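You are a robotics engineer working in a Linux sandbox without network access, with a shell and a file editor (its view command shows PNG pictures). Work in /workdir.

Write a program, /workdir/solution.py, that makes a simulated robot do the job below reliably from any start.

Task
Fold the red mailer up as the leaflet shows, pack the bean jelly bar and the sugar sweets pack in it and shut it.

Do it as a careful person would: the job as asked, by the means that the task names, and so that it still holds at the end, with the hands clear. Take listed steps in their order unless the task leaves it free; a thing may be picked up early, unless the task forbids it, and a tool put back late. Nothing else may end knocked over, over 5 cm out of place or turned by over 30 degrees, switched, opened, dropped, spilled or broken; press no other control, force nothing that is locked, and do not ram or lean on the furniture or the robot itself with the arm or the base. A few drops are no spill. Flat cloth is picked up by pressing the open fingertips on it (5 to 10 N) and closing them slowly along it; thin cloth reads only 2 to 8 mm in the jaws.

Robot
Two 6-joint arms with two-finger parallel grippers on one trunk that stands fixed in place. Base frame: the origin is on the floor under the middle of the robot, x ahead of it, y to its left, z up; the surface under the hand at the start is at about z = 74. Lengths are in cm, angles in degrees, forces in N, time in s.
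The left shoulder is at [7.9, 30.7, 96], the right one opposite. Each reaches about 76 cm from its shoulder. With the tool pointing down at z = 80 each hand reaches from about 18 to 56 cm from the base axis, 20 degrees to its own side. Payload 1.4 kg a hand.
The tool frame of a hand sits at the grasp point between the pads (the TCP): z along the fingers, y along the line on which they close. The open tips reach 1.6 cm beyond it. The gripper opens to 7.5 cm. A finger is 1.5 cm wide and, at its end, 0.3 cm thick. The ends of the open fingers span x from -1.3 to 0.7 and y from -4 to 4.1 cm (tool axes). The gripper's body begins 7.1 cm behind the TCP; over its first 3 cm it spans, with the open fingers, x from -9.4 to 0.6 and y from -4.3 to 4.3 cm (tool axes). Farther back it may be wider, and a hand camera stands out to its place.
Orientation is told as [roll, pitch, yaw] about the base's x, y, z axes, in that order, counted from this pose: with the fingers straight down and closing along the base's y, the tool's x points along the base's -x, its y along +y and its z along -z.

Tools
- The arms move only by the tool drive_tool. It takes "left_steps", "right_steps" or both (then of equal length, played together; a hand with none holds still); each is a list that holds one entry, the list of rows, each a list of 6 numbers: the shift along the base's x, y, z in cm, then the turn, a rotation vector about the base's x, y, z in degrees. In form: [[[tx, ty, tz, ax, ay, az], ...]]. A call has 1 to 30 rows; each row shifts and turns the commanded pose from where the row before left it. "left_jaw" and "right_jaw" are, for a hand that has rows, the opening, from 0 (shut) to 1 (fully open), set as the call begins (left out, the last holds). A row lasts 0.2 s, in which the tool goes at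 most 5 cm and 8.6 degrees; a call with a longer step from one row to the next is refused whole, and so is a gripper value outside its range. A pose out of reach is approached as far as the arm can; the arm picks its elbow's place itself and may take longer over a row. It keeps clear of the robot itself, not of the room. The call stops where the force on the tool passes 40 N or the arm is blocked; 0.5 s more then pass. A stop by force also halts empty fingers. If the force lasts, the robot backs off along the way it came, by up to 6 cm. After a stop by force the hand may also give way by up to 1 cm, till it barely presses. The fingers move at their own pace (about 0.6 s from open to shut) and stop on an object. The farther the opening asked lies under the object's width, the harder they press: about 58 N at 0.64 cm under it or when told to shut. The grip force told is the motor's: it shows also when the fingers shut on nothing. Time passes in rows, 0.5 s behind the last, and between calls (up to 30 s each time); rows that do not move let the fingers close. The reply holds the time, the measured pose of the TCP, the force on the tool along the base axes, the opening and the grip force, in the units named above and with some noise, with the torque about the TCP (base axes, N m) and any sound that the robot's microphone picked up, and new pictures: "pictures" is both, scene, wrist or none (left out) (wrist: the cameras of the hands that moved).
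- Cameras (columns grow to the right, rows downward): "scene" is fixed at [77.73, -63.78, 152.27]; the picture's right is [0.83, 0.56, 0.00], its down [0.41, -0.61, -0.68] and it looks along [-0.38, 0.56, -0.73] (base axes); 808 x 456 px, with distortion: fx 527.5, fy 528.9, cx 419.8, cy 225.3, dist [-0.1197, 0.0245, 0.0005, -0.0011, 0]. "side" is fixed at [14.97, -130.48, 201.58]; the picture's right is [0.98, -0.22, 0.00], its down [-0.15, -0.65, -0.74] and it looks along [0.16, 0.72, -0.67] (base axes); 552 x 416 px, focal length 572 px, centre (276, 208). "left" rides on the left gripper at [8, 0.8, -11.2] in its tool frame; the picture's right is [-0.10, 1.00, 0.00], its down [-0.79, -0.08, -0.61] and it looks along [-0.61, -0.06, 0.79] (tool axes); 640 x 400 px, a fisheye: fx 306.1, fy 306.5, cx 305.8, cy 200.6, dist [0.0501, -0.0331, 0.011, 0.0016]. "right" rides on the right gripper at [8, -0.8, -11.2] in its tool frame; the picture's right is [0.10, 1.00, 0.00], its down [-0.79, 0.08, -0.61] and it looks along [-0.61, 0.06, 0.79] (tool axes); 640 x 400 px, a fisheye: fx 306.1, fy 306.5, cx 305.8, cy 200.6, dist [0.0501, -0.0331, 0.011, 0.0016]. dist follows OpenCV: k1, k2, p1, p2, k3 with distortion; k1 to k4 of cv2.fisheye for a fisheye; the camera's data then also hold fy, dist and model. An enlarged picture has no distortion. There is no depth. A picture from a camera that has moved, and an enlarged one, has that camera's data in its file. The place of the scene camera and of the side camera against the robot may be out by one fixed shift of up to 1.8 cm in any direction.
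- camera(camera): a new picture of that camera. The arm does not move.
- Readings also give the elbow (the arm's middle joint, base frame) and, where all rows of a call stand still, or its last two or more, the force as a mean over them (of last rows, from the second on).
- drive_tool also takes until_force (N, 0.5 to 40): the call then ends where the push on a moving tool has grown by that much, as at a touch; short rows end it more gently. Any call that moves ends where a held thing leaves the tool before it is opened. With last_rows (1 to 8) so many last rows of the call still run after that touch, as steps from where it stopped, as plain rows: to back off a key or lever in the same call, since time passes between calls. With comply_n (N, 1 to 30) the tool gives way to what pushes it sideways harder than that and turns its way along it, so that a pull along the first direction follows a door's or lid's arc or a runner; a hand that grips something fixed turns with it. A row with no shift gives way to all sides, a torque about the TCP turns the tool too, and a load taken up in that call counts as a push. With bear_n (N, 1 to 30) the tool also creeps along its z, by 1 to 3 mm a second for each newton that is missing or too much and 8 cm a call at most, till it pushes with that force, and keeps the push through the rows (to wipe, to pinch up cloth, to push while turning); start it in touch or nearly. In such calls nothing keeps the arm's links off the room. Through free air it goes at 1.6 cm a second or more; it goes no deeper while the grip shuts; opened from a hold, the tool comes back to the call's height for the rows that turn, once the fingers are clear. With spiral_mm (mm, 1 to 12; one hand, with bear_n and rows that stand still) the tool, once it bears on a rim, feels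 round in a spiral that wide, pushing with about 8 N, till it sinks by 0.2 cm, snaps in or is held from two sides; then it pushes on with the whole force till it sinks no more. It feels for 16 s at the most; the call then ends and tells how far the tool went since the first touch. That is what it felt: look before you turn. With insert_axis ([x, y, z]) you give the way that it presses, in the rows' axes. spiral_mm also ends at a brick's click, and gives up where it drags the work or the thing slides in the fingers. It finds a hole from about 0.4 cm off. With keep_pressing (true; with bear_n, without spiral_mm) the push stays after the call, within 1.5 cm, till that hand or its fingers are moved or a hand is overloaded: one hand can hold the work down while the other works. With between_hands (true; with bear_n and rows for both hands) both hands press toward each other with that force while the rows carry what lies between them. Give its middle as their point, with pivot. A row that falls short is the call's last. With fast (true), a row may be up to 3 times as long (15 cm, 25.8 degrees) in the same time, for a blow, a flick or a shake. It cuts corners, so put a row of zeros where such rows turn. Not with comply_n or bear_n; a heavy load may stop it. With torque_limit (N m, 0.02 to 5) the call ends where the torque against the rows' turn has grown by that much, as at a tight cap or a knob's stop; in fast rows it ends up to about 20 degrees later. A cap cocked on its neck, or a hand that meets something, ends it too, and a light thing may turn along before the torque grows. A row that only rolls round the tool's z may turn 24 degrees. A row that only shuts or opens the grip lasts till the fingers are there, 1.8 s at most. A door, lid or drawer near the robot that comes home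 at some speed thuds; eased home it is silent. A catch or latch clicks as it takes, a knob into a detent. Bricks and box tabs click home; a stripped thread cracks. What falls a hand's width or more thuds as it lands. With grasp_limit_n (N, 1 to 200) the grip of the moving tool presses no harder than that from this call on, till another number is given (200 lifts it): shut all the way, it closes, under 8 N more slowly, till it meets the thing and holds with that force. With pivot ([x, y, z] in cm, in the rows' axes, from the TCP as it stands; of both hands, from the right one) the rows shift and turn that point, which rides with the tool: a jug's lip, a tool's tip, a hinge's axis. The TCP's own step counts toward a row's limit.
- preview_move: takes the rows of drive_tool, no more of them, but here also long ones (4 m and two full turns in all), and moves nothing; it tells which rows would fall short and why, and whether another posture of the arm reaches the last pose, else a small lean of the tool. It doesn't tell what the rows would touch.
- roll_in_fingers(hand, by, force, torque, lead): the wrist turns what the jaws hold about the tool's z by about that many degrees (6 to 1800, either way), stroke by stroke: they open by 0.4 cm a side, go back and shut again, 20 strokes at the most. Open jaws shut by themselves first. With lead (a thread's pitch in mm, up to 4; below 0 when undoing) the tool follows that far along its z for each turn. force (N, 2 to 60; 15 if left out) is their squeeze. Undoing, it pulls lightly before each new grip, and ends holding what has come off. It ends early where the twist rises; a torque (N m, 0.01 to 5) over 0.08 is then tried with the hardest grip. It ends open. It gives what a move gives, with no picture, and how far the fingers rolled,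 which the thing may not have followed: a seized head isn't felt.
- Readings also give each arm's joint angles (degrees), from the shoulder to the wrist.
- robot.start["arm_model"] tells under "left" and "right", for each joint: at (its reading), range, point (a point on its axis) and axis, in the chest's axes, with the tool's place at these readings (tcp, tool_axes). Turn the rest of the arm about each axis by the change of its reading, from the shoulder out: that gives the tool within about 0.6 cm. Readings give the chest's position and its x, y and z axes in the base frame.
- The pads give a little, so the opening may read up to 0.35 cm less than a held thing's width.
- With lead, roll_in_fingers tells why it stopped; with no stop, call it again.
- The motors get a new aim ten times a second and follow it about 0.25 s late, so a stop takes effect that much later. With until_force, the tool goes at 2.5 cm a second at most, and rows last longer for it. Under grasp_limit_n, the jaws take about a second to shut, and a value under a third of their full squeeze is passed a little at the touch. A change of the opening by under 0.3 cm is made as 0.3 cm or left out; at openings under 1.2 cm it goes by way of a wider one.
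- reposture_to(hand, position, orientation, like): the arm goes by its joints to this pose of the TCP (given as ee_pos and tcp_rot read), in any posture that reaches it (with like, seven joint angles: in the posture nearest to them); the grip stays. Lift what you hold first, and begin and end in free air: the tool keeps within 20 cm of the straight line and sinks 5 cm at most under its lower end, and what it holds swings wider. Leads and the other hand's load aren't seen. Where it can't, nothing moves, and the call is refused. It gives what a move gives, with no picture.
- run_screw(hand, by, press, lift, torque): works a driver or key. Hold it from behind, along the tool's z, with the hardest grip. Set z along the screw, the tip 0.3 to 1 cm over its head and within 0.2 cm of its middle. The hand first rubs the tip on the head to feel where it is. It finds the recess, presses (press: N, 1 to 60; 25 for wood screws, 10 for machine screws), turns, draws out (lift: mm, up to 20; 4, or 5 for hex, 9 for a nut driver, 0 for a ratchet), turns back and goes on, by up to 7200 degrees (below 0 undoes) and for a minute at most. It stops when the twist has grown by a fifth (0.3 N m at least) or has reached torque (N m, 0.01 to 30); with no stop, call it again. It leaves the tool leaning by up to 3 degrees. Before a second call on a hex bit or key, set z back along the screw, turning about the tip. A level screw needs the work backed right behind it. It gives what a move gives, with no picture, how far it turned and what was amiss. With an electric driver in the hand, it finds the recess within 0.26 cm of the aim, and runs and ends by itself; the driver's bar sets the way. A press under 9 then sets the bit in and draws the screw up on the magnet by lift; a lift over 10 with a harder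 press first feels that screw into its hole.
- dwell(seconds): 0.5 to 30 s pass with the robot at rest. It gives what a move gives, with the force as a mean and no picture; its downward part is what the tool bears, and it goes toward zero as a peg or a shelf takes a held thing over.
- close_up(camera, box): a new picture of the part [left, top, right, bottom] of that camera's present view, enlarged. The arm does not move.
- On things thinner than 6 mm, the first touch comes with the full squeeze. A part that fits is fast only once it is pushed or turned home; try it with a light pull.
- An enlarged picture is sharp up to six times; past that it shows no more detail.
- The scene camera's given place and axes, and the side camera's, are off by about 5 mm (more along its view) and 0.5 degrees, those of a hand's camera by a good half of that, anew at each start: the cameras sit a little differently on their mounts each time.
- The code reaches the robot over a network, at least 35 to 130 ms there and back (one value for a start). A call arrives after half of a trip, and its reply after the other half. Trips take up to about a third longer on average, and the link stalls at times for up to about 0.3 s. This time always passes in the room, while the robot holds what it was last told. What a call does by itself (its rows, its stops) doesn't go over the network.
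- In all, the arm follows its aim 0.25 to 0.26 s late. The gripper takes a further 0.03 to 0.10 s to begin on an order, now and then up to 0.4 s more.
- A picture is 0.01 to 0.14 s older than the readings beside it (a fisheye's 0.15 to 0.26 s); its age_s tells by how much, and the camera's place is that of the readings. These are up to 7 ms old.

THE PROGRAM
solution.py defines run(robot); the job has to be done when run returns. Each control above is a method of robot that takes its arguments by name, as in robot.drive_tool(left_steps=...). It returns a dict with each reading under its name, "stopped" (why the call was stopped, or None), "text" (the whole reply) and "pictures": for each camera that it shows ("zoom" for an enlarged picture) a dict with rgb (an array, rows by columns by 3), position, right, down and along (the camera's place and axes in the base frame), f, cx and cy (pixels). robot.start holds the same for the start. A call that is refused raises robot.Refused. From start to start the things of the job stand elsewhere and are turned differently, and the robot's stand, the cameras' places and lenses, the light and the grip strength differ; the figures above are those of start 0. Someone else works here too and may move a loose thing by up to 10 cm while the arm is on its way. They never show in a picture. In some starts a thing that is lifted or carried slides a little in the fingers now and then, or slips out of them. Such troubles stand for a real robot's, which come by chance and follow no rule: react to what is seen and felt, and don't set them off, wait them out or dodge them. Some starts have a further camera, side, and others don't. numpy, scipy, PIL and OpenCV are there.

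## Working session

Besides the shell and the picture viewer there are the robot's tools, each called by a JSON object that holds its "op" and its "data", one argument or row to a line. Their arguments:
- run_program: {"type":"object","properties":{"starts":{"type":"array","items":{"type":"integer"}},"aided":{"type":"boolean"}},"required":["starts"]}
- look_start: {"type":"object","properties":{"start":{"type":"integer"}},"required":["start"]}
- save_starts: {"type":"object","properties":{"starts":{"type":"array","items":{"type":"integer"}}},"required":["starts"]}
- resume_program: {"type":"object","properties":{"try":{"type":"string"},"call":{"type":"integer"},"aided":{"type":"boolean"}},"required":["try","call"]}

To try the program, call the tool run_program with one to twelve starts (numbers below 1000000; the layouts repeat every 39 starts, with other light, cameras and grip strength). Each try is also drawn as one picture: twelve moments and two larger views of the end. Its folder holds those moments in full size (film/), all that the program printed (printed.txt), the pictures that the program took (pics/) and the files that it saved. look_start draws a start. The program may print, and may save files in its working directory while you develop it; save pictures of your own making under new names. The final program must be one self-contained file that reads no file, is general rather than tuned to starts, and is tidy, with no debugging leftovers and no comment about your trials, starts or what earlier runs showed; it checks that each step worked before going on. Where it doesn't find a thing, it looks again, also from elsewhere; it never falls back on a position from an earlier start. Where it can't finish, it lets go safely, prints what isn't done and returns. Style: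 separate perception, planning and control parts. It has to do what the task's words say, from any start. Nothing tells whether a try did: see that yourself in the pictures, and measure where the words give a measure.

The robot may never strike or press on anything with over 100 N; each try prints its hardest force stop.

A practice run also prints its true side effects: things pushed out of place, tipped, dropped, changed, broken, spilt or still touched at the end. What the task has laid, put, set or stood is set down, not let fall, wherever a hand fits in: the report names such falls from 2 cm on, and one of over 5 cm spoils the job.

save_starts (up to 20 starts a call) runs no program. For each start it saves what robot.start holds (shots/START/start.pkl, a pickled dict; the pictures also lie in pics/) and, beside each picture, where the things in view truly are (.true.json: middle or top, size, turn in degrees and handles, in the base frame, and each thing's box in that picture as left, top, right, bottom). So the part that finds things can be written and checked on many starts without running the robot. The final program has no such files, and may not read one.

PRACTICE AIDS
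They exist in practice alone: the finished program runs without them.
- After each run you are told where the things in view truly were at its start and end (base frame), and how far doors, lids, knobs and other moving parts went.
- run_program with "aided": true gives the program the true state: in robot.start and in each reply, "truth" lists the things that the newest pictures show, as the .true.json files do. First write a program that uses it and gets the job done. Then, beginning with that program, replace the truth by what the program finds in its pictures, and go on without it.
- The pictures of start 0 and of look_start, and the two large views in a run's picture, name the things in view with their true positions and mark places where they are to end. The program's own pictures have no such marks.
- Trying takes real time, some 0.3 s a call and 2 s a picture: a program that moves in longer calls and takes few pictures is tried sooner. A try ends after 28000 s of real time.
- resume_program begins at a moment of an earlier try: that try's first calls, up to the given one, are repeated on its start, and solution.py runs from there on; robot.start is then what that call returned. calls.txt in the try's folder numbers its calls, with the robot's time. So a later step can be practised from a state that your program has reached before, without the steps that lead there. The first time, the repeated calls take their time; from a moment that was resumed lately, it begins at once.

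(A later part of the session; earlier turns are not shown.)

```bash
cd /workdir/dev; cat d_shape.py e_track.py
```

```text
# ----------------------------------------------------------------------------
# Shapes for keeping clear: the arms as balls (x, y, z, radius), the card as flat panels
# ----------------------------------------------------------------------------
FINGER_BALLS = np.array([
    [0.0, 0.15, 1.1, 0.55], [-0.1, 0.25, 0.0, 0.65], [-1.3, 0.25, -0.2, 0.6], [-0.1, 0.45, -1.5, 0.7],
    [-1.4, 0.45, -1.6, 0.7], [-2.7, 0.45, -1.7, 0.7], [-0.3, 0.7, -3.2, 0.9], [-2.2, 0.7, -3.3, 0.9],
    [-4.0, 0.7, -3.4, 0.9], [-0.6, 1.1, -5.2, 1.2], [-3.0, 1.1, -5.2, 1.2], [-5.5, 1.1, -5.2, 1.2],
    [-8.2, 1.1, -6.2, 1.2]])
BODY_BALLS = np.array(
    [[x, y, -8.0, 1.5] for x in (-0.8, -3.2, -5.6, -8.0) for y in (-2.9, 0.0, 2.9)]
    + [[-4.4, 0.0, z, 3.1] for z in (-11.0, -14.0, -17.0, -19.0)]
    + [[x, 0.0, -12.0, 1.4] for x in (0.0, 2.0, 4.0, 6.0)] + [[8.6, 0.0, -12.0, 2.4]])
FINGERS = slice(0, 2 * len(FINGER_BALLS))
HAND = slice(0, 2 * len(FINGER_BALLS) + len(BODY_BALLS))
BEAM = vec(-12.0, -42.0, 83.0), vec(12.5, 42.0, 89.5)
FOOTING = vec(-12.0, -45.0, 60.0), vec(16.0, 45.0, 84.0)
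MAST = np.array([[0.0, 0.0, z, 3.5] for z in range(90, 135, 3)])


def robot_balls(side, tool, gap):
    """The balls of a hand and its arm: fingers, gripper, wrist, forearm, upper arm."""
    fingers = np.vstack([(FINGER_BALLS + [0, gap / 2, 0, 0]) * [1, s, 1, 1] for s in (1, -1)])
    hand = np.vstack([fingers, BODY_BALLS])
    hand[:, :3] = apply(tool, hand[:, :3])
    shoulder, elbow, knuckle, wrist = forward(side, backward(side, tool)[0])[1]
    motor = unit(np.cross(np.cross(EZ, wrist - ARM_ROOT[side]), knuckle - wrist))
    arm = [[*(wrist + motor * d), 3.4] for d in (3.0, 6.0)] + [[*(knuckle + motor * 4.0), 4.0]]
    for a, b, count, radius in ((wrist, knuckle, 2, 3.6), (knuckle, elbow, 7, 4.2), (elbow, shoulder, 6, 4.8)):
        arm += [[*(a + (b - a) * k / count), radius] for k in range(count)]
    return np.vstack([hand, arm])


def ball_gap(a, b):
    d = np.linalg.norm(a[:, None, :3] - b[None, :, :3], axis=2)
    return float(np.min(d - a[:, None, 3] - b[None, :, 3]))


def box_gap(balls, low, high):
    outside = np.maximum(np.maximum(low - balls[:, :3], balls[:, :3] - high), 0.0)
    return float(np.min(np.linalg.norm(outside, axis=1) - balls[:, 3]))


def trunk_gap(balls):
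    """Room between a hand with its wrist and the robot's own beam and mast."""
    near = balls[:HAND.stop + 6]
    return min(box_gap(near, *BEAM), box_gap(near, *FOOTING), ball_gap(near, MAST))


def panel_borders(outline):
    """Half planes (nx, ny, offset) that bound a panel."""
    hull = cv2.convexHull(outline.astype(np.float32)).reshape(-1, 2).astype(float)
    along = np.roll(hull, -1, 0) - hull
    normals = np.column_stack([along[:, 1], -along[:, 0]]) / np.linalg.norm(along, axis=1)[:, None]
    normals *= np.sign(np.sum(normals * (hull - hull.mean(0)), axis=1))[:, None]
    return np.column_stack([normals, np.sum(normals * hull, axis=1)])


BORDERS = {name: panel_borders(panel.outline) for name, panel in PANELS.items()}


def beyond_panel(name, flat):
    """How far points of the blank's plane lie outside a panel (below 0: inside)."""
    border = BORDERS[name]
    return np.max(flat[..., :2] @ border[:, :2].T - border[:, 2], axis=-1)


def card_gap(balls, frames, names):
    least = np.inf
    for name in names:
        local = apply(inverse(frames[name]), balls[:, :3])
        d = np.hypot(np.maximum(beyond_panel(name, local), 0.0), local[:, 2] - CARD / 2)
        least = min(least, float(np.min(d - balls[:, 3])) - CARD / 2)
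    return least


def cast_on_card(eye, rays, frames):
    """For each ray the number of the first panel that it meets (-1: none) and the distance."""
    first, reach = np.full(len(rays), -1), np.full(len(rays), np.inf)
    for k, name in enumerate(PANELS):
        back = inverse(frames[name])
        origin, local = apply(back, eye), rays @ back[:3, :3].T
        t = (CARD / 2 - origin[2]) / np.where(np.abs(local[:, 2]) < 1e-6, 1e-6, local[:, 2])
        hit = (t > 0) & (t < reach) & (beyond_panel(name, origin + local * t[:, None]) < 0)
        first[hit], reach[hit] = k, t[hit]
    return first, reach


def hidden_by_robot(eye, rays, reach, balls, margin):
    """Which rays pass through an arm, the mast or the beam before they have gone their reach."""
    balls = np.vstack([balls, MAST])
    towards = balls[:, :3] - eye
    t = rays @ towards.T
    miss = np.sum(towards ** 2, axis=1) - t ** 2
    hidden = np.any((miss < (balls[:, 3] + margin) ** 2) & (t > 0) & (t < reach[:, None] + balls[:, 3]), axis=1)
    steps = np.where(np.abs(rays) < 1e-9, 1e-9, rays)
    a, b = (BEAM[0] - margin - eye) / steps, (BEAM[1] + margin - eye) / steps
    enter, leave = np.minimum(a, b).max(1), np.maximum(a, b).min(1)
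    return hidden | ((enter < leave) & (enter > 0) & (enter < reach))


# ----------------------------------------------------------------------------
# Perception: one estimate holds the errors of the arms and cameras and the
# state of the mailer, and is fitted to the card's edges in the pictures
# ----------------------------------------------------------------------------
ARM_DOUBT = np.r_[[4.0] * 6, [1.5] * 3, [0.6] * 2, [0.3] * 3, [0.25] * 3]
FIXED_DOUBT = np.r_[[0.5] * 3, [1.0] * 3]
TUNE_AT = {"left": slice(0, 17), "right": slice(17, 34), "scene": slice(34, 40), "side": slice(40, 46)}
TUNES = 46
STATES = TUNES + 6 + len(HINGES)
HINGE_AT = {name: TUNES + 6 + k for k, name in enumerate(HINGES)}
SHAKE = np.r_[[0.2] * 3, [0.1] * 3]
NAMES = list(PANELS)


def lineage(name):
    return [] if name == "floor" else lineage(PANELS[name].parent) + [name]


def edge_marks(spacing=0.6):
    """Points along the cut edges and creases: panel number, place, outward normal."""
    marks = []
    for k, panel in enumerate(PANELS.values()):
        for a, b in zip(panel.outline, np.roll(panel.outline, -1, 0)):
            count = max(1, int(round(np.linalg.norm(b - a) / spacing)))
            t = unit(b - a)
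            marks += [[k, *(a + (b - a) * (i + 0.5) / count), t[1], -t[0]] for i in range(count)]
    marks = np.array(marks)
    level = np.zeros((len(marks), 1))
    return marks[:, 0].astype(int), np.hstack([marks[:, 1:3], level + CARD / 2]), np.hstack([marks[:, 3:], level])


MARK_PANEL, MARK_POINT, MARK_NORMAL = edge_marks()
CARRIED_BY = np.array([[hinge in lineage(name) for hinge in HINGES] for name in NAMES])


def sample(image, pixels):
    """Values of an image at a two-dimensional array of pixels."""
    pixels = pixels.astype(np.float32)
    return cv2.remap(image, pixels[..., 0], pixels[..., 1], cv2.INTER_LINEAR, borderMode=cv2.BORDER_REPLICATE)


class View(Picture):
    """A picture with the readings of its moment and the measures that edges are found in."""

    def __init__(self, camera, data, reply):
        super().__init__(data)
        self.camera = camera
        self.joints = {side: read_joints(reply, side) for side in SIDES}
        self.gaps = {side: reply[side + "_finger_gap"] for side in SIDES}
        if camera in SIDES:
            self.mount = inverse(read_pose(reply, camera)) @ self.pose
        smooth = cv2.GaussianBlur(self.rgb.astype(np.float32), (0, 0), 0.7)
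        red, green = smooth[..., 0], smooth[..., 1]
        self.redness = (red - green) / (red + green + 12.0)
        self.shade = np.log(smooth + 8.0)


class Estimate:
    def __init__(self):
        self.tune = np.zeros(TUNES)
        self.pose = np.eye(4)
        self.angles = dict.fromkeys(HINGES, 0.0)
        self.cov = np.diag(np.r_[ARM_DOUBT, ARM_DOUBT, FIXED_DOUBT, FIXED_DOUBT, np.full(STATES - TUNES, 0.01)] ** 2)

    # -- the arms and cameras as they truly stand
    def footing(self, side, tune):
        t = tune[TUNE_AT[side]]
        return frame(None, t[6:9]) @ turn_about(vec(35.0, 0.0, 74.0), vec(t[9], t[10], 0.0))

    def tool(self, side, joints, tune=None):
        tune = self.tune if tune is None else tune
        return self.footing(side, tune) @ forward(side, joints + tune[TUNE_AT[side]][:6])[0]

    def joints_for(self, side, tool):
        """The joint readings at which the tool truly has this pose, and their slack."""
        q, slack = backward(side, inverse(self.footing(side, self.tune)) @ tool)
        q = q - self.tune[TUNE_AT[side]][:6]
        return q, min(slack, backward(side, forward(side, q)[0])[1], q[2] - FOREARM_BEND - 10.0)

    def eye(self, view, tune=None):
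        tune = self.tune if tune is None else tune
        t = tune[TUNE_AT[view.camera]][-6:]
        given = view.mount if view.camera in SIDES else view.pose
        pose = frame(rotvec(t[:3]) @ given[:3, :3], given[:3, 3] + t[3:])
        return self.tool(view.camera, view.joints[view.camera], tune) @ pose if view.camera in SIDES else pose

    def screening_balls(self, view):
        balls = []
        for side in SIDES:
            own = robot_balls(side, self.tool(side, view.joints[side]), view.gaps[side])
            balls.append(own[:HAND.stop - 5] if side == view.camera else own)
        return np.vstack(balls)

    # -- the mailer
    def frames(self, **changes):
        return panel_frames(self.pose, {**self.angles, **changes})

    def loosen(self, shift=0.0, yaw=0.0, lift=0.0, **hinges):
        """Admit that the mailer may have moved by so much since it was last seen."""
        extra = np.zeros(STATES)
        extra[TUNES:TUNES + 6] = shift, shift, lift, 4.0 * lift, 4.0 * lift, yaw
        for name, doubt in hinges.items():
            extra[HINGE_AT[name]] = doubt
        self.cov = self.cov + np.diag(extra ** 2)

    def moved(self, step):
        """Pose and hinge angles after a step of the state."""
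        pose = frame(rotvec(step[TUNES + 3:TUNES + 6]) @ self.pose[:3, :3], self.pose[:3, 3] + step[TUNES:TUNES + 3])
        return pose, {name: angle + step[HINGE_AT[name]] for name, angle in self.angles.items()}

    def eye_twists(self, view, tune):
        """Turn (radians) and shift of a camera for a unit of each of its errors."""
        eye = self.eye(view, tune)
        twists = np.zeros((6, TUNES))
        for k in range(TUNES)[TUNE_AT[view.camera]]:
            D = (self.eye(view, tune + 0.01 * np.eye(TUNES)[k]) @ inverse(eye) - np.eye(4)) / 0.01
            twists[:, k] = D[2, 1], D[0, 2], D[1, 0], *D[:3, 3]
        return twists

    def fit(self, views, rounds=9):
        """Fit the state to the card's edges in some views; returns for each (edges expected, edges matched)."""
        size = STATES + 6 * len(views)
        prior = np.zeros((size, size))
        prior[:STATES, :STATES] = np.linalg.inv(self.cov)
        prior[STATES:, STATES:] = np.diag(np.tile(SHAKE, len(views)) ** -2.0)
        spread = np.linalg.inv(prior)
        twists = [self.eye_twists(view, self.tune) for view in views]
        screens = [self.screening_balls(view) for view in views]
        x = np.zeros(size)
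        for turn in range(rounds):
            pose, angles = self.moved(x)
            frames = panel_frames(pose, angles)
            rows, offsets, widths, owners = [], [], [], []
            for k, view in enumerate(views):
                own = slice(STATES + 6 * k, STATES + 6 * k + 6)
                eye = self.eye(view, self.tune + x[:TUNES])
                eye = frame(rotvec(x[own][:3]) @ eye[:3, :3], eye[:3, 3] + x[own][3:])
                edges = Edges(view, eye, frames, screens[k])
                J = np.zeros((len(edges.points), size))
                J[:, :TUNES] = -edges.wrench @ twists[k]
                J[:, TUNES:STATES] = edges.mailer_slopes(frames)
                J[:, own] = -edges.slopes_about(eye[:3, 3])
                doubt = np.sqrt(np.sum((J @ spread) * J, axis=1))
                width = np.clip(2.5 * doubt, 3.0, 60.0) * 0.62 ** turn + 2.5
                rows.append(J), widths.append(width), offsets.append(edges.search(width))
                owners.append(np.full(len(J), k))
            J, offset, width, owner = (np.concatenate(part) for part in (rows, offsets, widths, owners))
            found = np.isfinite(offset)
            offset = np.nan_to_num(offset)
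            step = np.zeros(size)
            for _ in range(6):
                weight = found / (1 + ((offset - J @ step) / (0.3 * width)) ** 2) ** 2 / (0.4 * width) ** 2
                information = prior + J.T @ (J * weight[:, None])
                step = np.linalg.solve(information, J.T @ (weight * offset) - prior @ x)
            x += step
        matched = found & (np.abs(offset - J @ step) < 1.3)
        self.pose, self.angles = self.moved(x)
        self.tune = self.tune + x[:TUNES]
        self.cov = np.linalg.inv(information)[:STATES, :STATES]
        return [(int(np.sum(owner == k)), int(np.sum(matched & (owner == k)))) for k in range(len(views))]


class Edges:
    """The card's edges that a camera should see, for one state of the mailer."""

    def __init__(self, view, eye, frames, screens):
        self.view = view
        stack = np.array([frames[name] for name in NAMES])[MARK_PANEL]
        middle = np.einsum("nij,nj->ni", stack[:, :3, :3], MARK_POINT) + stack[:, :3, 3]
        outward = np.einsum("nij,nj->ni", stack[:, :3, :3], MARK_NORMAL)
        face, origin = stack[:, :3, 2], eye[:3, 3]
        reach = np.linalg.norm(middle - origin, axis=1)
        rays = (middle - origin) / reach[:, None]
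        across = np.cross(rays, np.cross(outward, face))
        across /= np.linalg.norm(across, axis=1)[:, None] + 1e-9
        across *= np.sign(np.sum(across * outward, axis=1))[:, None]
        points = middle + face * (CARD / 2 * np.sign(np.sum(across * face, axis=1)))[:, None]
        pixels = view.project(points, eye)
        keep = ((pixels > 5).all(1) & (pixels < [view.width - 6, view.height - 6]).all(1)
                & (rays @ eye[:3, 2] > 0.3))
        keep[keep] = ~hidden_by_robot(origin, rays[keep], reach[keep], screens, 0.3)
        index = np.flatnonzero(keep)
        probe = np.maximum(4.0 * reach[index] / view.focal[0], 0.45)[:, None] * across[index]
        inner = middle[index] - 0.1 * outward[index] - origin
        outer = points[index] + probe - origin
        both = np.vstack([inner, outer])
        first, depth = cast_on_card(origin, both / np.linalg.norm(both, axis=1)[:, None], frames)
        seen = first[:len(index)] == MARK_PANEL[index]
        index = index[seen & (first[len(index):] < 0)]
        self.panel, self.points, self.pixels = MARK_PANEL[index], points[index], pixels[index]
        slope = np.stack([view.project(self.points + 0.01 * axis, eye) - self.pixels for axis in np.eye(3)], 2) / 0.01
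        along = np.einsum("nij,nj->ni", slope, np.cross(outward, face)[index])
        normal = np.column_stack([along[:, 1], -along[:, 0]]) / (np.linalg.norm(along, axis=1)[:, None] + 1e-9)
        self.normal = normal * np.sign(np.einsum("ni,nij,nj->n", normal, slope, across[index]))[:, None]
        push = np.einsum("ni,nij->nj", self.normal, slope)
        self.wrench = np.hstack([np.cross(self.points, push), push])

    def slopes_about(self, centre):
        """Pixels that each edge moves for a degree about each axis through a point, and for a cm along it."""
        push = self.wrench[:, 3:]
        return np.hstack([np.radians(np.cross(self.points - centre, push)), push])

    def mailer_slopes(self, frames):
        whole = self.slopes_about(frames["floor"][:3, 3])
        columns = [whole[:, 3:], whole[:, :3]]
        for k, name in enumerate(HINGES):
            axis, point = frames[name][:3, :3] @ PANELS[name].axis, apply(frames[name], PANELS[name].point)
            turn = np.radians(self.wrench @ np.r_[axis, np.cross(point, axis)])
            columns.append((turn * CARRIED_BY[self.panel, k])[:, None])
        return np.hstack(columns)

    def search(self, width):
        """How far along its normal each edge lies in the picture (nan: not found)."""
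        if not len(width):
            return np.zeros(0)
        half = np.ceil(width.max()) + 3.0
        s = np.arange(-half, half + 0.1, 0.5)
        lines = self.pixels[:, None] + s[None, :, None] * self.normal[:, None]
        red, shade = sample(self.view.redness, lines), sample(self.view.shade, lines)
        inside, outside = red[:, :-12], red[:, 12:]
        brighter = shade[:, 12:, 1] - shade[:, :-12, 1]
        likely = (inside > 0.25) & (inside - outside > 0.17) & (brighter > 0.1)
        steep = shade[:, 7:-5, 1] - shade[:, 5:-7, 1] + red[:, 5:-7] - red[:, 7:-5]
        s = s[6:-6]
        score = steep * likely * np.exp(-0.5 * (s / width[:, None]) ** 2) * (np.abs(s) <= width[:, None])
        best = np.clip(score.argmax(1), 1, len(s) - 2)
        rows = np.arange(len(best))
        a, b, c = (steep[rows, best + k] for k in (-1, 0, 1))
        fine = np.clip(0.25 * (a - c) / np.minimum(a - 2 * b + c, -1e-6), -0.25, 0.25)
        return np.where(score.max(1) > 0.03, s[best] + fine, np.nan)
```

```bash
cd /workdir/dev; cat f_plan.py g_hands.py
```

```text
# ----------------------------------------------------------------------------
# Planning: the hands' routes for each fold. They are written for the right
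# hand in the mailer's frame and mirrored for the left one. Moments are in N cm.
# ----------------------------------------------------------------------------
TABLE = 74.0
WANTED_ROOM = 2.5
OPENING = 7.5
GRASP = vec(0.0, 0.0, 0.0)
BALL, BALL_RADIUS = vec(0.0, 0.0, 1.15), 0.45
NOTHING = (0.0, 0.0, 0.0)
FRONTWARD = (0.0, -1.0, 0.0)
SPRING_BACK = 21.0
CREASE_SET = (0.0, 20.0, 34.0, 100.0, 170.0), (0.0, 5.0, 14.0, 54.0, 90.0)
YIELD = {"front": 44.0, "back": 44.0, "lid": 40.0, "tuck": 38.0, "side": 22.0, "rim": 12.0, "wing": 25.0, "ear": 12.0}
OTHER = {"left": "right", "right": "left"}
TAG = {"left": "L", "right": "R"}


class Goal:
    """A true pose of the tool, and the force and moment that a point of the tool is to give there."""

    def __init__(self, pose, force=NOTHING, point=TIP, moment=NOTHING):
        self.pose, self.point = pose, point
        self.force, self.moment = np.asarray(force, float), np.asarray(moment, float)

    def shifted(self, shift):
        return Goal(frame(None, shift) @ self.pose, point=self.point)

    def drawn_back(self, distance):
        return self.shifted(-distance * self.pose[:3, 2])

    def giving(self, force=NOTHING, moment=NOTHING, point=None):
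        return Goal(self.pose, force, self.point if point is None else point, moment)


class Stage:
    """The frame of the mailer or of one of its panels, with x towards one hand's own side."""

    def __init__(self, pose, side):
        self.sign = -MIRROR[side]
        self.axes, self.origin = pose[:3, :3] * [self.sign, 1.0, 1.0], pose[:3, 3]

    def goal(self, place, along, camera, point=TIP, force=NOTHING):
        """The goal that brings a point of the tool to a place, with its fingers and its camera in given directions."""
        R = tool_axes(self.axes @ along, self.axes @ camera)
        point = point * [1.0, self.sign, 1.0]
        return Goal(frame(R, self.origin + self.axes @ place - R @ point), self.axes @ force, point)


def parked(side):
    m = MIRROR[side]
    return Goal(frame(rotvec(-20.0 * m * EZ) @ TOOL_DOWN, vec(30.0, 32.0 * m, 97.0)))


class Room:
    """What one arm has to keep clear of: the table, the mailer, other things, the trunk and the other arm."""

    def __init__(self, estimate, side, gap, other, obstacles):
        self.side, self.gap, self.other, self.obstacles = side, gap, other, obstacles
        self.estimate, self.frames = estimate, estimate.frames()

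    def at(self, tool):
        balls = robot_balls(self.side, tool, self.gap)
        return min(card_gap(balls, self.frames, PANELS), trunk_gap(balls), ball_gap(balls, self.other),
                   np.min(balls[:, 2] - balls[:, 3]) - TABLE, backward(self.side, tool)[1] / 2 + 1.0,
                   *(box_gap(balls, low, high) for low, high in self.obstacles))

    def shortfall(self, poses, worst):
        """By how much a way along joint paths comes nearer to things than is wanted, or than its ends are."""
        q = [backward(self.side, pose)[0] for pose in poses]
        path = [forward(self.side, a + (b - a) * s)[0] for a, b in zip(q, q[1:])
                for s in np.linspace(0, 1, 3 + int(np.abs(b - a).max() / 5))]
        ends = [(self.at(pose), pose[:3, 3]) for pose in (poses[0], poses[-1])]
        short = 0.0
        for tool in path:
            wanted = min(WANTED_ROOM, *(room + 0.25 * np.linalg.norm(tool[:3, 3] - p) for room, p in ends))
            short = max(short, wanted - self.at(tool))
            if short >= worst:
                break
        return short

    def way(self, start, goal):
        random = np.random.default_rng(0)
        best, least = [], self.shortfall([start, goal.pose], np.inf)
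        for attempt in range(150):
            if least < 0.2 + 0.005 * attempt:
                break
            shares = [random.uniform(0.2, 0.8)] if attempt % 3 == 0 else random.uniform((0, 0.6), (0.4, 1))
            vias = []
            for share in shares:
                via = blend(blend(start, goal.pose, share), parked(self.side).pose, random.uniform(0, 1) ** 2)
                shift = random.normal((0.0, MIRROR[self.side], 1.5), 1.0) * (1.5 + attempt / 40)
                vias.append(frame(None, shift) @ via)
            short = self.shortfall([start, *vias, goal.pose], least)
            if short < least:
                best, least = vias, short
        return [Goal(via) for via in best] + [goal]


def lid_down_pose(pose, angle):
    """The mailer's pose when its floor is turned up by an angle about the back crease."""
    back = PANELS["back"]
    return pose @ turn_about(back.point, -back.axis * angle)


def hold_on_back_wall(pose, side):
    return Stage(pose, side).goal((4.0, 12.0, CARD), (-0.8, -0.68, -1.0), (1.0, -0.14, 0.0))


def hold_on_floor(pose, side):
    return Stage(pose, side).goal((4.15, -0.8, CARD), (-0.15, 0.42, -1.0), (-0.36, -0.93, 0.0))


class Flap:
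    """A flap that is taken up by its free edge with the outer pad of the open hand."""

    def __init__(self, stage, hinge, outward, length, strength, camera):
        self.stage, self.hinge, self.outward, self.camera = stage, vec(*hinge), outward, camera
        self.length, self.load = length, strength / length

    def goal(self, angle, lean, depth=0.0, inward=0.0, upward=0.0, short=0.0):
        """The pad on the edge with its tip a depth below it, or the tip on the face once the flap is steep."""
        along = -sind(lean) * self.outward - cosd(lean) * EZ
        radial = cosd(angle) * self.outward + sind(angle) * EZ
        place = self.hinge + self.length * radial + depth * (along if angle + lean < 90 else -radial)
        pad = TIP + EY * OPENING / 2 * np.sign(np.cross(along, self.camera) @ self.outward)
        return self.stage.goal(place + short * self.outward, along, self.camera, pad,
                               upward * EZ - inward * self.outward)

    def bent(self, angle, rest):
        return self.load * np.clip((angle - rest) / SPRING_BACK, 0.0, 1.0) + 0.3

    def pushed(self, angle, lean, depth, across, along):
        """A goal with forces across the flap and along it towards its crease."""
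        return self.goal(angle, lean, depth, along * cosd(angle) + across * sind(angle),
                         across * cosd(angle) - along * sind(angle))

    def friction_lift(self, squeeze, top=36.0, lean=8.0):
        """Press on the table, slide against the flat edge and take it up, pushing along the card all the way."""
        route = [self.goal(0, lean, 0, 0, -6, 1.2), self.goal(0, lean, 0, 2, -6), self.goal(0, lean, 0, squeeze + 1, -5)]
        for a in np.linspace(0.0, top, 8):
            route.append(self.pushed(a, lean, 0, self.bent(a, 0.0), squeeze * np.interp(a, (30.0, 60.0), (1.0, 0.5))))
        return route

    def scoop(self, rest, top):
        """Set the tip under a raised edge and push the flap up to an angle."""
        depth = float(np.clip(self.length * sind(rest) - 0.2, 0.0, 1.8))

        def lean(a):
            return np.interp(a, (25.0, 70.0), (15.0, 45.0))
        route = [self.goal(rest, lean(rest), depth, short=3.0), self.goal(rest, lean(rest), depth)]
        for a in np.linspace(rest, top, 2 + int((top - rest) / 9))[1:]:
            slope = max(lean(a), 90.0 - a) if a + lean(a) < 90 else 90.0 - a
            push = self.bent(a, rest) * self.length / (self.length - depth)
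            route.append(self.goal(a, lean(a), np.interp(a, (35.0, 55.0), (depth, 1.8)), push * cosd(slope) + 1.0 * (a < 45),
                                   push * sind(slope)))
        return route


def floor_flap(pose, side):
    return Flap(Stage(pose, side), (2.6, HALF_DEPTH, 0.0), -EY, HALF_DEPTH + LID_Y, YIELD["back"], -EX)


def side_flap(pose, side):
    return Flap(Stage(pose, side), (HALF_WIDTH, -1.0, 0.0), EX, INNER_END - HALF_WIDTH, YIELD["side"], FRONTWARD)


def inner_flap(pose, side, rise=0.0):
    return Flap(Stage(pose, side), (RIM_X, -1.0, rise), EX, INNER_END - RIM_X, YIELD["side"], FRONTWARD)


def turn_over(pose, side, rest):
    """Take the raised inner wall right over the outer one. Pushing level bends the first of the two creases."""
    route = [inner_flap(pose, side).goal(rest, 8, 1.0, short=short) for short in (2.5, 0.0)]
    for a in np.linspace(rest, 172.0, 16)[1:]:
        flap = inner_flap(pose, side, np.interp(a, (rest, rest + 20.0, 90.0, 130.0), (0.0, 1.3, 1.3, 0.4)))
        depth = np.interp(a, (60.0, 110.0), (1.0, 2.6))
        across = flap.bent(a, rest) * np.interp(a, (75.0, 110.0), (1.0, 1.5))
        along = min(7.0, across * np.tan(np.radians(max(95.0 - a, 0.0))))
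        route.append(flap.pushed(a, np.interp(a, (60.0, 120.0), (8.0, 45.0)), depth, across, along))
    return route


def outer_flap(pose, side):
    return Flap(Stage(pose, side), (HALF_WIDTH, -1.0, 0.0), EX, 6.6, YIELD["side"], FRONTWARD)


def front_grip(frames, side):
    return Stage(frames["front"], side).goal((3.2, -10.9, CARD / 2), EY, EX, GRASP)


def front_swing(pose, side, floor, front, loaded=True):
    """The grip on the front wall, with the floor at an angle on the back crease and the front crease bent."""
    frames = panel_frames(lid_down_pose(pose, floor), {"front": front})
    goal = front_grip(frames, side)
    foot = apply(inverse(goal.pose) @ pose, PANELS["back"].point)
    bearing = YIELD["front"] / (2 * HALF_DEPTH * cosd(floor)) if loaded else 0.0
    return goal.giving(-bearing * EZ, point=foot)


def set_after(angle):
    """The angle that a crease springs back to from a bend."""
    return float(np.interp(angle, *CREASE_SET))


def strain(angle, rest):
    """The share of its yield moment that a crease gives at an angle."""
    bend = max(float(np.interp(rest, *CREASE_SET[::-1])), rest + 20.0)
    return float(np.clip((angle - rest) / (bend - rest), 0.0, 1.0))


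def seen_from(side, angles):
    """Hinge angles as the right hand's plans name them."""
    swap = {"L": "R", "R": "L"} if side == "left" else {}
    return {name[:-1] + swap.get(name[-1], name[-1]): angle for name, angle in angles.items()}


def attitude(keys, at):
    """Directions of the fingers and of the camera between keys of (value, lean in x, lean in y, camera's bearing)."""
    keys = np.array(keys, float)
    x, y, bearing = (np.interp(at, keys[:, 0], keys[:, k]) for k in (1, 2, 3))
    return vec(x, y, -1.0), vec(sind(bearing), -cosd(bearing), 0.0)


class Push:
    """The shut fingertips take a flap round its crease, pressing on a spot of its outer face."""

    def __init__(self, hinge, spot, strength, keys, touched=None):
        self.hinge, self.spot, self.keys, self.touched = hinge, vec(*spot, 0.0), keys, touched or hinge
        panel = PANELS[hinge]
        self.force = strength / np.linalg.norm(np.cross(self.spot - panel.point, panel.axis))

    def goal(self, pose, side, angles, angle, load=0.0):
        flap = panel_frames(np.eye(4), {**seen_from(side, angles), self.hinge: angle})[self.touched]
        along, camera = attitude(self.keys, angle)
        overhang = np.tan(np.arcsin(np.clip(-unit(along) @ flap[:3, 2], 0.0, 0.7)))
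        place = apply(flap, self.spot - (BALL_RADIUS + 2.3 * overhang) * EZ)
        return Stage(pose, side).goal(place, along, camera, BALL, load * self.force * flap[:3, 2])


EAR_PUSH = {
    "front": Push("front_earR", (14.9, -9.8), YIELD["ear"],
                  [(-15, -0.1, 0.35, -62), (70, -0.7, 0.31, -48), (156, -1.04, -0.05, -55)]),
    "back": Push("back_earR", (14.9, 9.8), YIELD["ear"],
                 [(-15, -0.9, -0.07, -33), (70, -1.0, 0.1, -62), (156, -1.0, 0.65, -80)])}


def ear_grip(pose, side, wall, angle, ear):
    """A grip on the upper corner of an ear, by which its wall is drawn upright."""
    back = 1.0 if wall == "back" else -1.0
    frames = panel_frames(np.eye(4), {wall: angle, wall + "_earR": ear})
    lean = (42.0 if wall == "back" else 17.0) - back * (92.0 - angle)
    place = apply(frames[wall + "_earR"], (15.2, 10.5 * back, CARD / 2))
    return Stage(pose, side).goal(place, (0.0, sind(lean), -cosd(lean)), FRONTWARD, vec(-0.3, 0.0, 0.6))


NUDGE = {
    "back": Push("back", (12.8, 17.0), 14.0, [(40, -0.9, -0.07, -33), (100, -0.9, 0.1, -45)], "wingR"),
    "front": Push("front", (9.0, -11.6), 16.0, [(40, -0.5, 0.35, 90), (100, -0.5, 0.2, 90)])}


def roll_up(pose, side, outer, bend=None, force=NOTHING):
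    """One fingertip on the outer wall; with a bend, the other one on the inner wall: the goal and the opening."""
    rim = min(0.95 * (bend or 0.0), 80.0)
    frames = panel_frames(np.eye(4), {"outerR": outer, "rimR": rim, "innerR": (bend or 0.0) - rim})
    spot = apply(frames["outerR"], (HALF_WIDTH + np.interp(bend or 0.0, (85.0, 125.0), (5.1, 2.8)), -1.0, 0.0))
    span = OPENING * unit(EX - EZ)
    if bend:
        span = spot - apply(frames["innerR"], (INNER_X + 4.0, -1.0, 0.0))
    elif outer < 45.0:
        spot = apply(frames["outerR"], (RIM_X + 0.2, -1.0, 0.0)) - 1.4 * unit(EX + EZ)
    if span[2] > 0.0 or (bend or 0.0) > 150.0:
        span[2] = min(span[2], 0.0) * (bend < 170.0)
    gap = float(np.linalg.norm(span))
    along = vec(span[2], 0.45 * gap, -span[0])
    return Stage(pose, side).goal(spot, along, FRONTWARD, TIP - EY * gap / 2, force), gap


def roll_over(pose, side, outer, rim, inner, reach, lean, force=NOTHING, gap=None, y=-1.0):
    """One fingertip turns the inner wall over while the other finger backs the outer wall: the goal and the opening."""
    frames = panel_frames(np.eye(4), {"outerR": outer, "rimR": rim, "innerR": inner})
    spot = apply(frames["innerR"], (INNER_X + reach, y, 0.0))
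    if gap is None:
        gap = HALF_WIDTH + CARD / 2 - spot[0]
    thickness = np.interp(outer + rim + inner, (150.0, 200.0), (0.3, 0.0))
    corner = 0.5 * np.interp(outer + rim + inner, (100.0, 150.0, 210.0, 260.0), (0.0, 1.0, 1.0, 0.0))
    point = TIP + vec(corner, gap / 2 + thickness, 0.0)
    return Stage(pose, side).goal(spot, (-sind(lean), 0.55, -cosd(lean)), FRONTWARD, point, force), gap


def hold_at_ears(pose, side, out=0.0):
    """The fingertips on the floor with the ends of both ears between them."""
    return Stage(pose, side).goal((EAR_X + out, 0.5, CARD), (0.0, 0.62, -1.0), FRONTWARD, TIP + 0.5 * EX)


def straddle(pose, side, z, gap, down=0.0, y=-0.3):
    """The fingers on both sides of a side wall, the outer one along its face, with their tips at a height."""
    place = (HALF_WIDTH + CARD / 2 - gap / 2, y, z)
    return Stage(pose, side).goal(place, (0.0, 0.55, -1.0), FRONTWARD, TIP + 0.5 * EX, -down * EZ)


def under_side(pose, side, x, z, force=NOTHING):
    """The outer fingertip at a place under the side flap, the hand leaning far out."""
    return Stage(pose, side).goal((x, -1.0, z), (-1.15, 0.15, -1.0), FRONTWARD, TIP - EY * OPENING / 2, force)


def raise_side(pose, side, outer, load):
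    flap = panel_frames(np.eye(4), {"outerR": outer, "rimR": 28.0})
    x, _, z = apply(flap["innerR"], (INNER_X + 1.4, 0.0, 0.0))
    return under_side(pose, side, x, z, 2.8 * load * flap["outerR"][:3, 2])


# ----------------------------------------------------------------------------
# Control: moves to true poses, with a lead for the force to push with and for the joints' friction
# ----------------------------------------------------------------------------
JOINT_FRICTION = vec(0.2, 0.65, 0.3, 0.35, 0.35, 0.3)


class Hands:
    def __init__(self, robot, estimate):
        self.robot, self.estimate, self.reply = robot, estimate, robot.start
        self.sent, self.rest, self.lead, self.slip = {}, {}, {}, {}
        self.clicks = 0
        for side in SIDES:
            self.anchor(side)

    def anchor(self, side):
        self.sent[side] = read_pose(self.reply, side)
        self.rest[side] = backward(side, self.sent[side])[0]
        self.lead[side], self.slip[side] = np.zeros(6), np.zeros(6)

    def joints(self, side):
        return backward(side, read_pose(self.reply, side))[0]

    def pose(self, side):
        return self.estimate.tool(side, self.joints(side))

    def aim(self, side):
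        return self.estimate.tool(side, self.rest[side])

    def gap(self, side):
        return self.reply[side + "_finger_gap"]

    def balls(self, side):
        return robot_balls(side, self.pose(side), self.gap(side))

    def pushing(self, side, point=TIP):
        """The force that a point of the tool pushes with, reckoned from how far the joints trail their aim."""
        q = self.joints(side)
        trail = backward(side, self.sent[side])[0] - q - self.slip[side]
        per_newton = np.column_stack([joint_lead(side, q, axis, point) for axis in np.eye(3)])
        return np.linalg.lstsq(per_newton / JOINT_FRICTION[:, None], trail / JOINT_FRICTION, rcond=None)[0]

    def move(self, routes, step=1.0, jaws=None, by_joints=False, hold=0, **options):
        """Move each hand through its goals, all in step; returns why it was stopped, or None."""
        routes = {side: route if isinstance(route, list) else [route] for side, route in routes.items()}
        states = {side: [(self.rest[side], self.lead[side], self.slip[side])] for side in routes}
        for leg in zip(*routes.values()):
            ways = {side: self.way(side, states[side][-1], goal, by_joints) for side, goal in zip(routes, leg)}
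            count = max(self.rows_needed(side, way, step) for side, way in ways.items())
            for side, way in ways.items():
                for k in range(count):
                    q, lead = way((k + 1) / count)
                    before, _, slip = states[side][-1]
                    states[side].append((q, lead, np.clip(slip + 2.0 * (q - before), -JOINT_FRICTION, JOINT_FRICTION)))
        return self.send({side: rows[1:] + rows[-1:] * hold for side, rows in states.items()}, jaws or {}, options)

    def way(self, side, state, goal, by_joints):
        q0, lead0, _ = state
        q1 = self.estimate.joints_for(side, goal.pose)[0]
        lead1 = joint_lead(side, q1, goal.force, goal.point, goal.moment)
        start = self.estimate.tool(side, q0)

        def at(s):
            q = q0 + (q1 - q0) * s if by_joints else self.estimate.joints_for(side, blend(start, goal.pose, s))[0]
            return q, lead0 + (lead1 - lead0) * s
        return at

    @staticmethod
    def rows_needed(side, way, step):
        poses = [forward(side, sum(way(s)))[0] for s in np.linspace(0, 1, 7)]
        rows = np.array([row_between(a, b) for a, b in zip(poses, poses[1:])])
        turn = min(6.5, 4.0 * step)
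        need = max(np.linalg.norm(rows[:, :3], axis=1).max() / step, np.linalg.norm(rows[:, 3:], axis=1).max() / turn)
        return max(1, int(np.ceil(6 * need - 0.01)))

    def send(self, states, jaws, options):
        poses = {side: [forward(side, sum(state))[0] for state in rows] for side, rows in states.items()}
        total = len(next(iter(states.values())))
        for begin in range(0, total, 30):
            end = min(begin + 30, total)
            call = dict(options)
            for side in states:
                chain = [self.sent[side]] + poses[side][begin:end]
                call[side + "_steps"] = [[row_between(a, b).tolist() for a, b in zip(chain, chain[1:])]]
                if side in jaws:
                    call[side + "_jaw"] = float(np.clip(jaws[side] / OPENING, 0.0, 1.0))
                self.sent[side] = chain[-1]
                self.rest[side], self.lead[side], self.slip[side] = states[side][end - 1]
            self.reply = self.robot.drive_tool(**call)
            self.clicks += "click" in self.reply["text"]
            trouble = self.reply["stopped"] or ("out of reach" in self.reply["text"] and "out of reach")
            if trouble:
                for side in states:
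                    self.anchor(side)
                if self.reply["stopped"] and len(states) == 1:
                    self.bear_again(OTHER[next(iter(states))])
                return trouble
        return None

    def bear_again(self, side):
        """A stop takes the lead off the resting hand too; give it back."""
        rest, lead, slip = self.rest[side], self.lead[side], self.slip[side]
        self.anchor(side)
        if np.any(lead):
            start = self.rest[side]
            self.send({side: [(start + (rest - start) * s, lead * s, slip * s) for s in np.linspace(0.2, 1.0, 5)]}, {}, {})

    def behind(self, side, goal):
        """The newtons that a push lacks, told by how far its point trails the goal."""
        way, q = unit(goal.force), self.joints(side)
        eased = forward(side, q + joint_lead(side, q, way, goal.point))[0]
        give = way @ (apply(eased, goal.point) - apply(forward(side, q)[0], goal.point))
        return float(way @ (apply(goal.pose, goal.point) - apply(self.pose(side), goal.point)) / give)

    def push(self, side, route, spare, extra=0.0, step=1.0):
        """Push through goals one at a time, mending the planned force by up to some newtons as the card answers."""
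        for goal in route:
            extra = float(np.clip(extra, -np.linalg.norm(goal.force), spare))
            trouble = self.move({side: goal.giving(goal.force + extra * unit(goal.force))}, step)
            if trouble:
                return None
            extra += 0.6 * self.behind(side, goal)
        return extra

    def travel(self, side, goal, gap=None, obstacles=()):
        """Go through free air to a goal, round whatever is in the way."""
        gap = self.gap(side) if gap is None else gap
        room = Room(self.estimate, side, max(gap, self.gap(side)), self.balls(OTHER[side]), obstacles)
        return self.move({side: room.way(self.aim(side), goal)}, step=4.0, by_joints=True, jaws={side: gap})

    def wait(self, sides, rows=2, jaws=None, **options):
        states = {side: [(self.rest[side], self.lead[side], self.slip[side])] * rows for side in sides}
        return self.send(states, jaws or {}, options)

    def grip(self, side, opening, force=200):
        return self.wait([side], 3, {side: opening}, grasp_limit_n=force)

    def settle(self, *sides, tries=2):
        """Take out what friction or a load has left of the way."""
        for _ in range(tries):
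            off = [side for side in sides
                   if np.linalg.norm(apply(self.pose(side), TIP) - apply(self.aim(side), TIP)) > 0.15]
            if not off:
                return
            for side in off:
                self.slip[side] = self.slip[side] + np.clip(self.rest[side] - self.joints(side), -1.0, 1.0)
            self.wait(off)


def row_between(a, b):
    return np.r_[b[:3, 3] - a[:3, 3], turn_of(b[:3, :3] @ a[:3, :3].T)]
```

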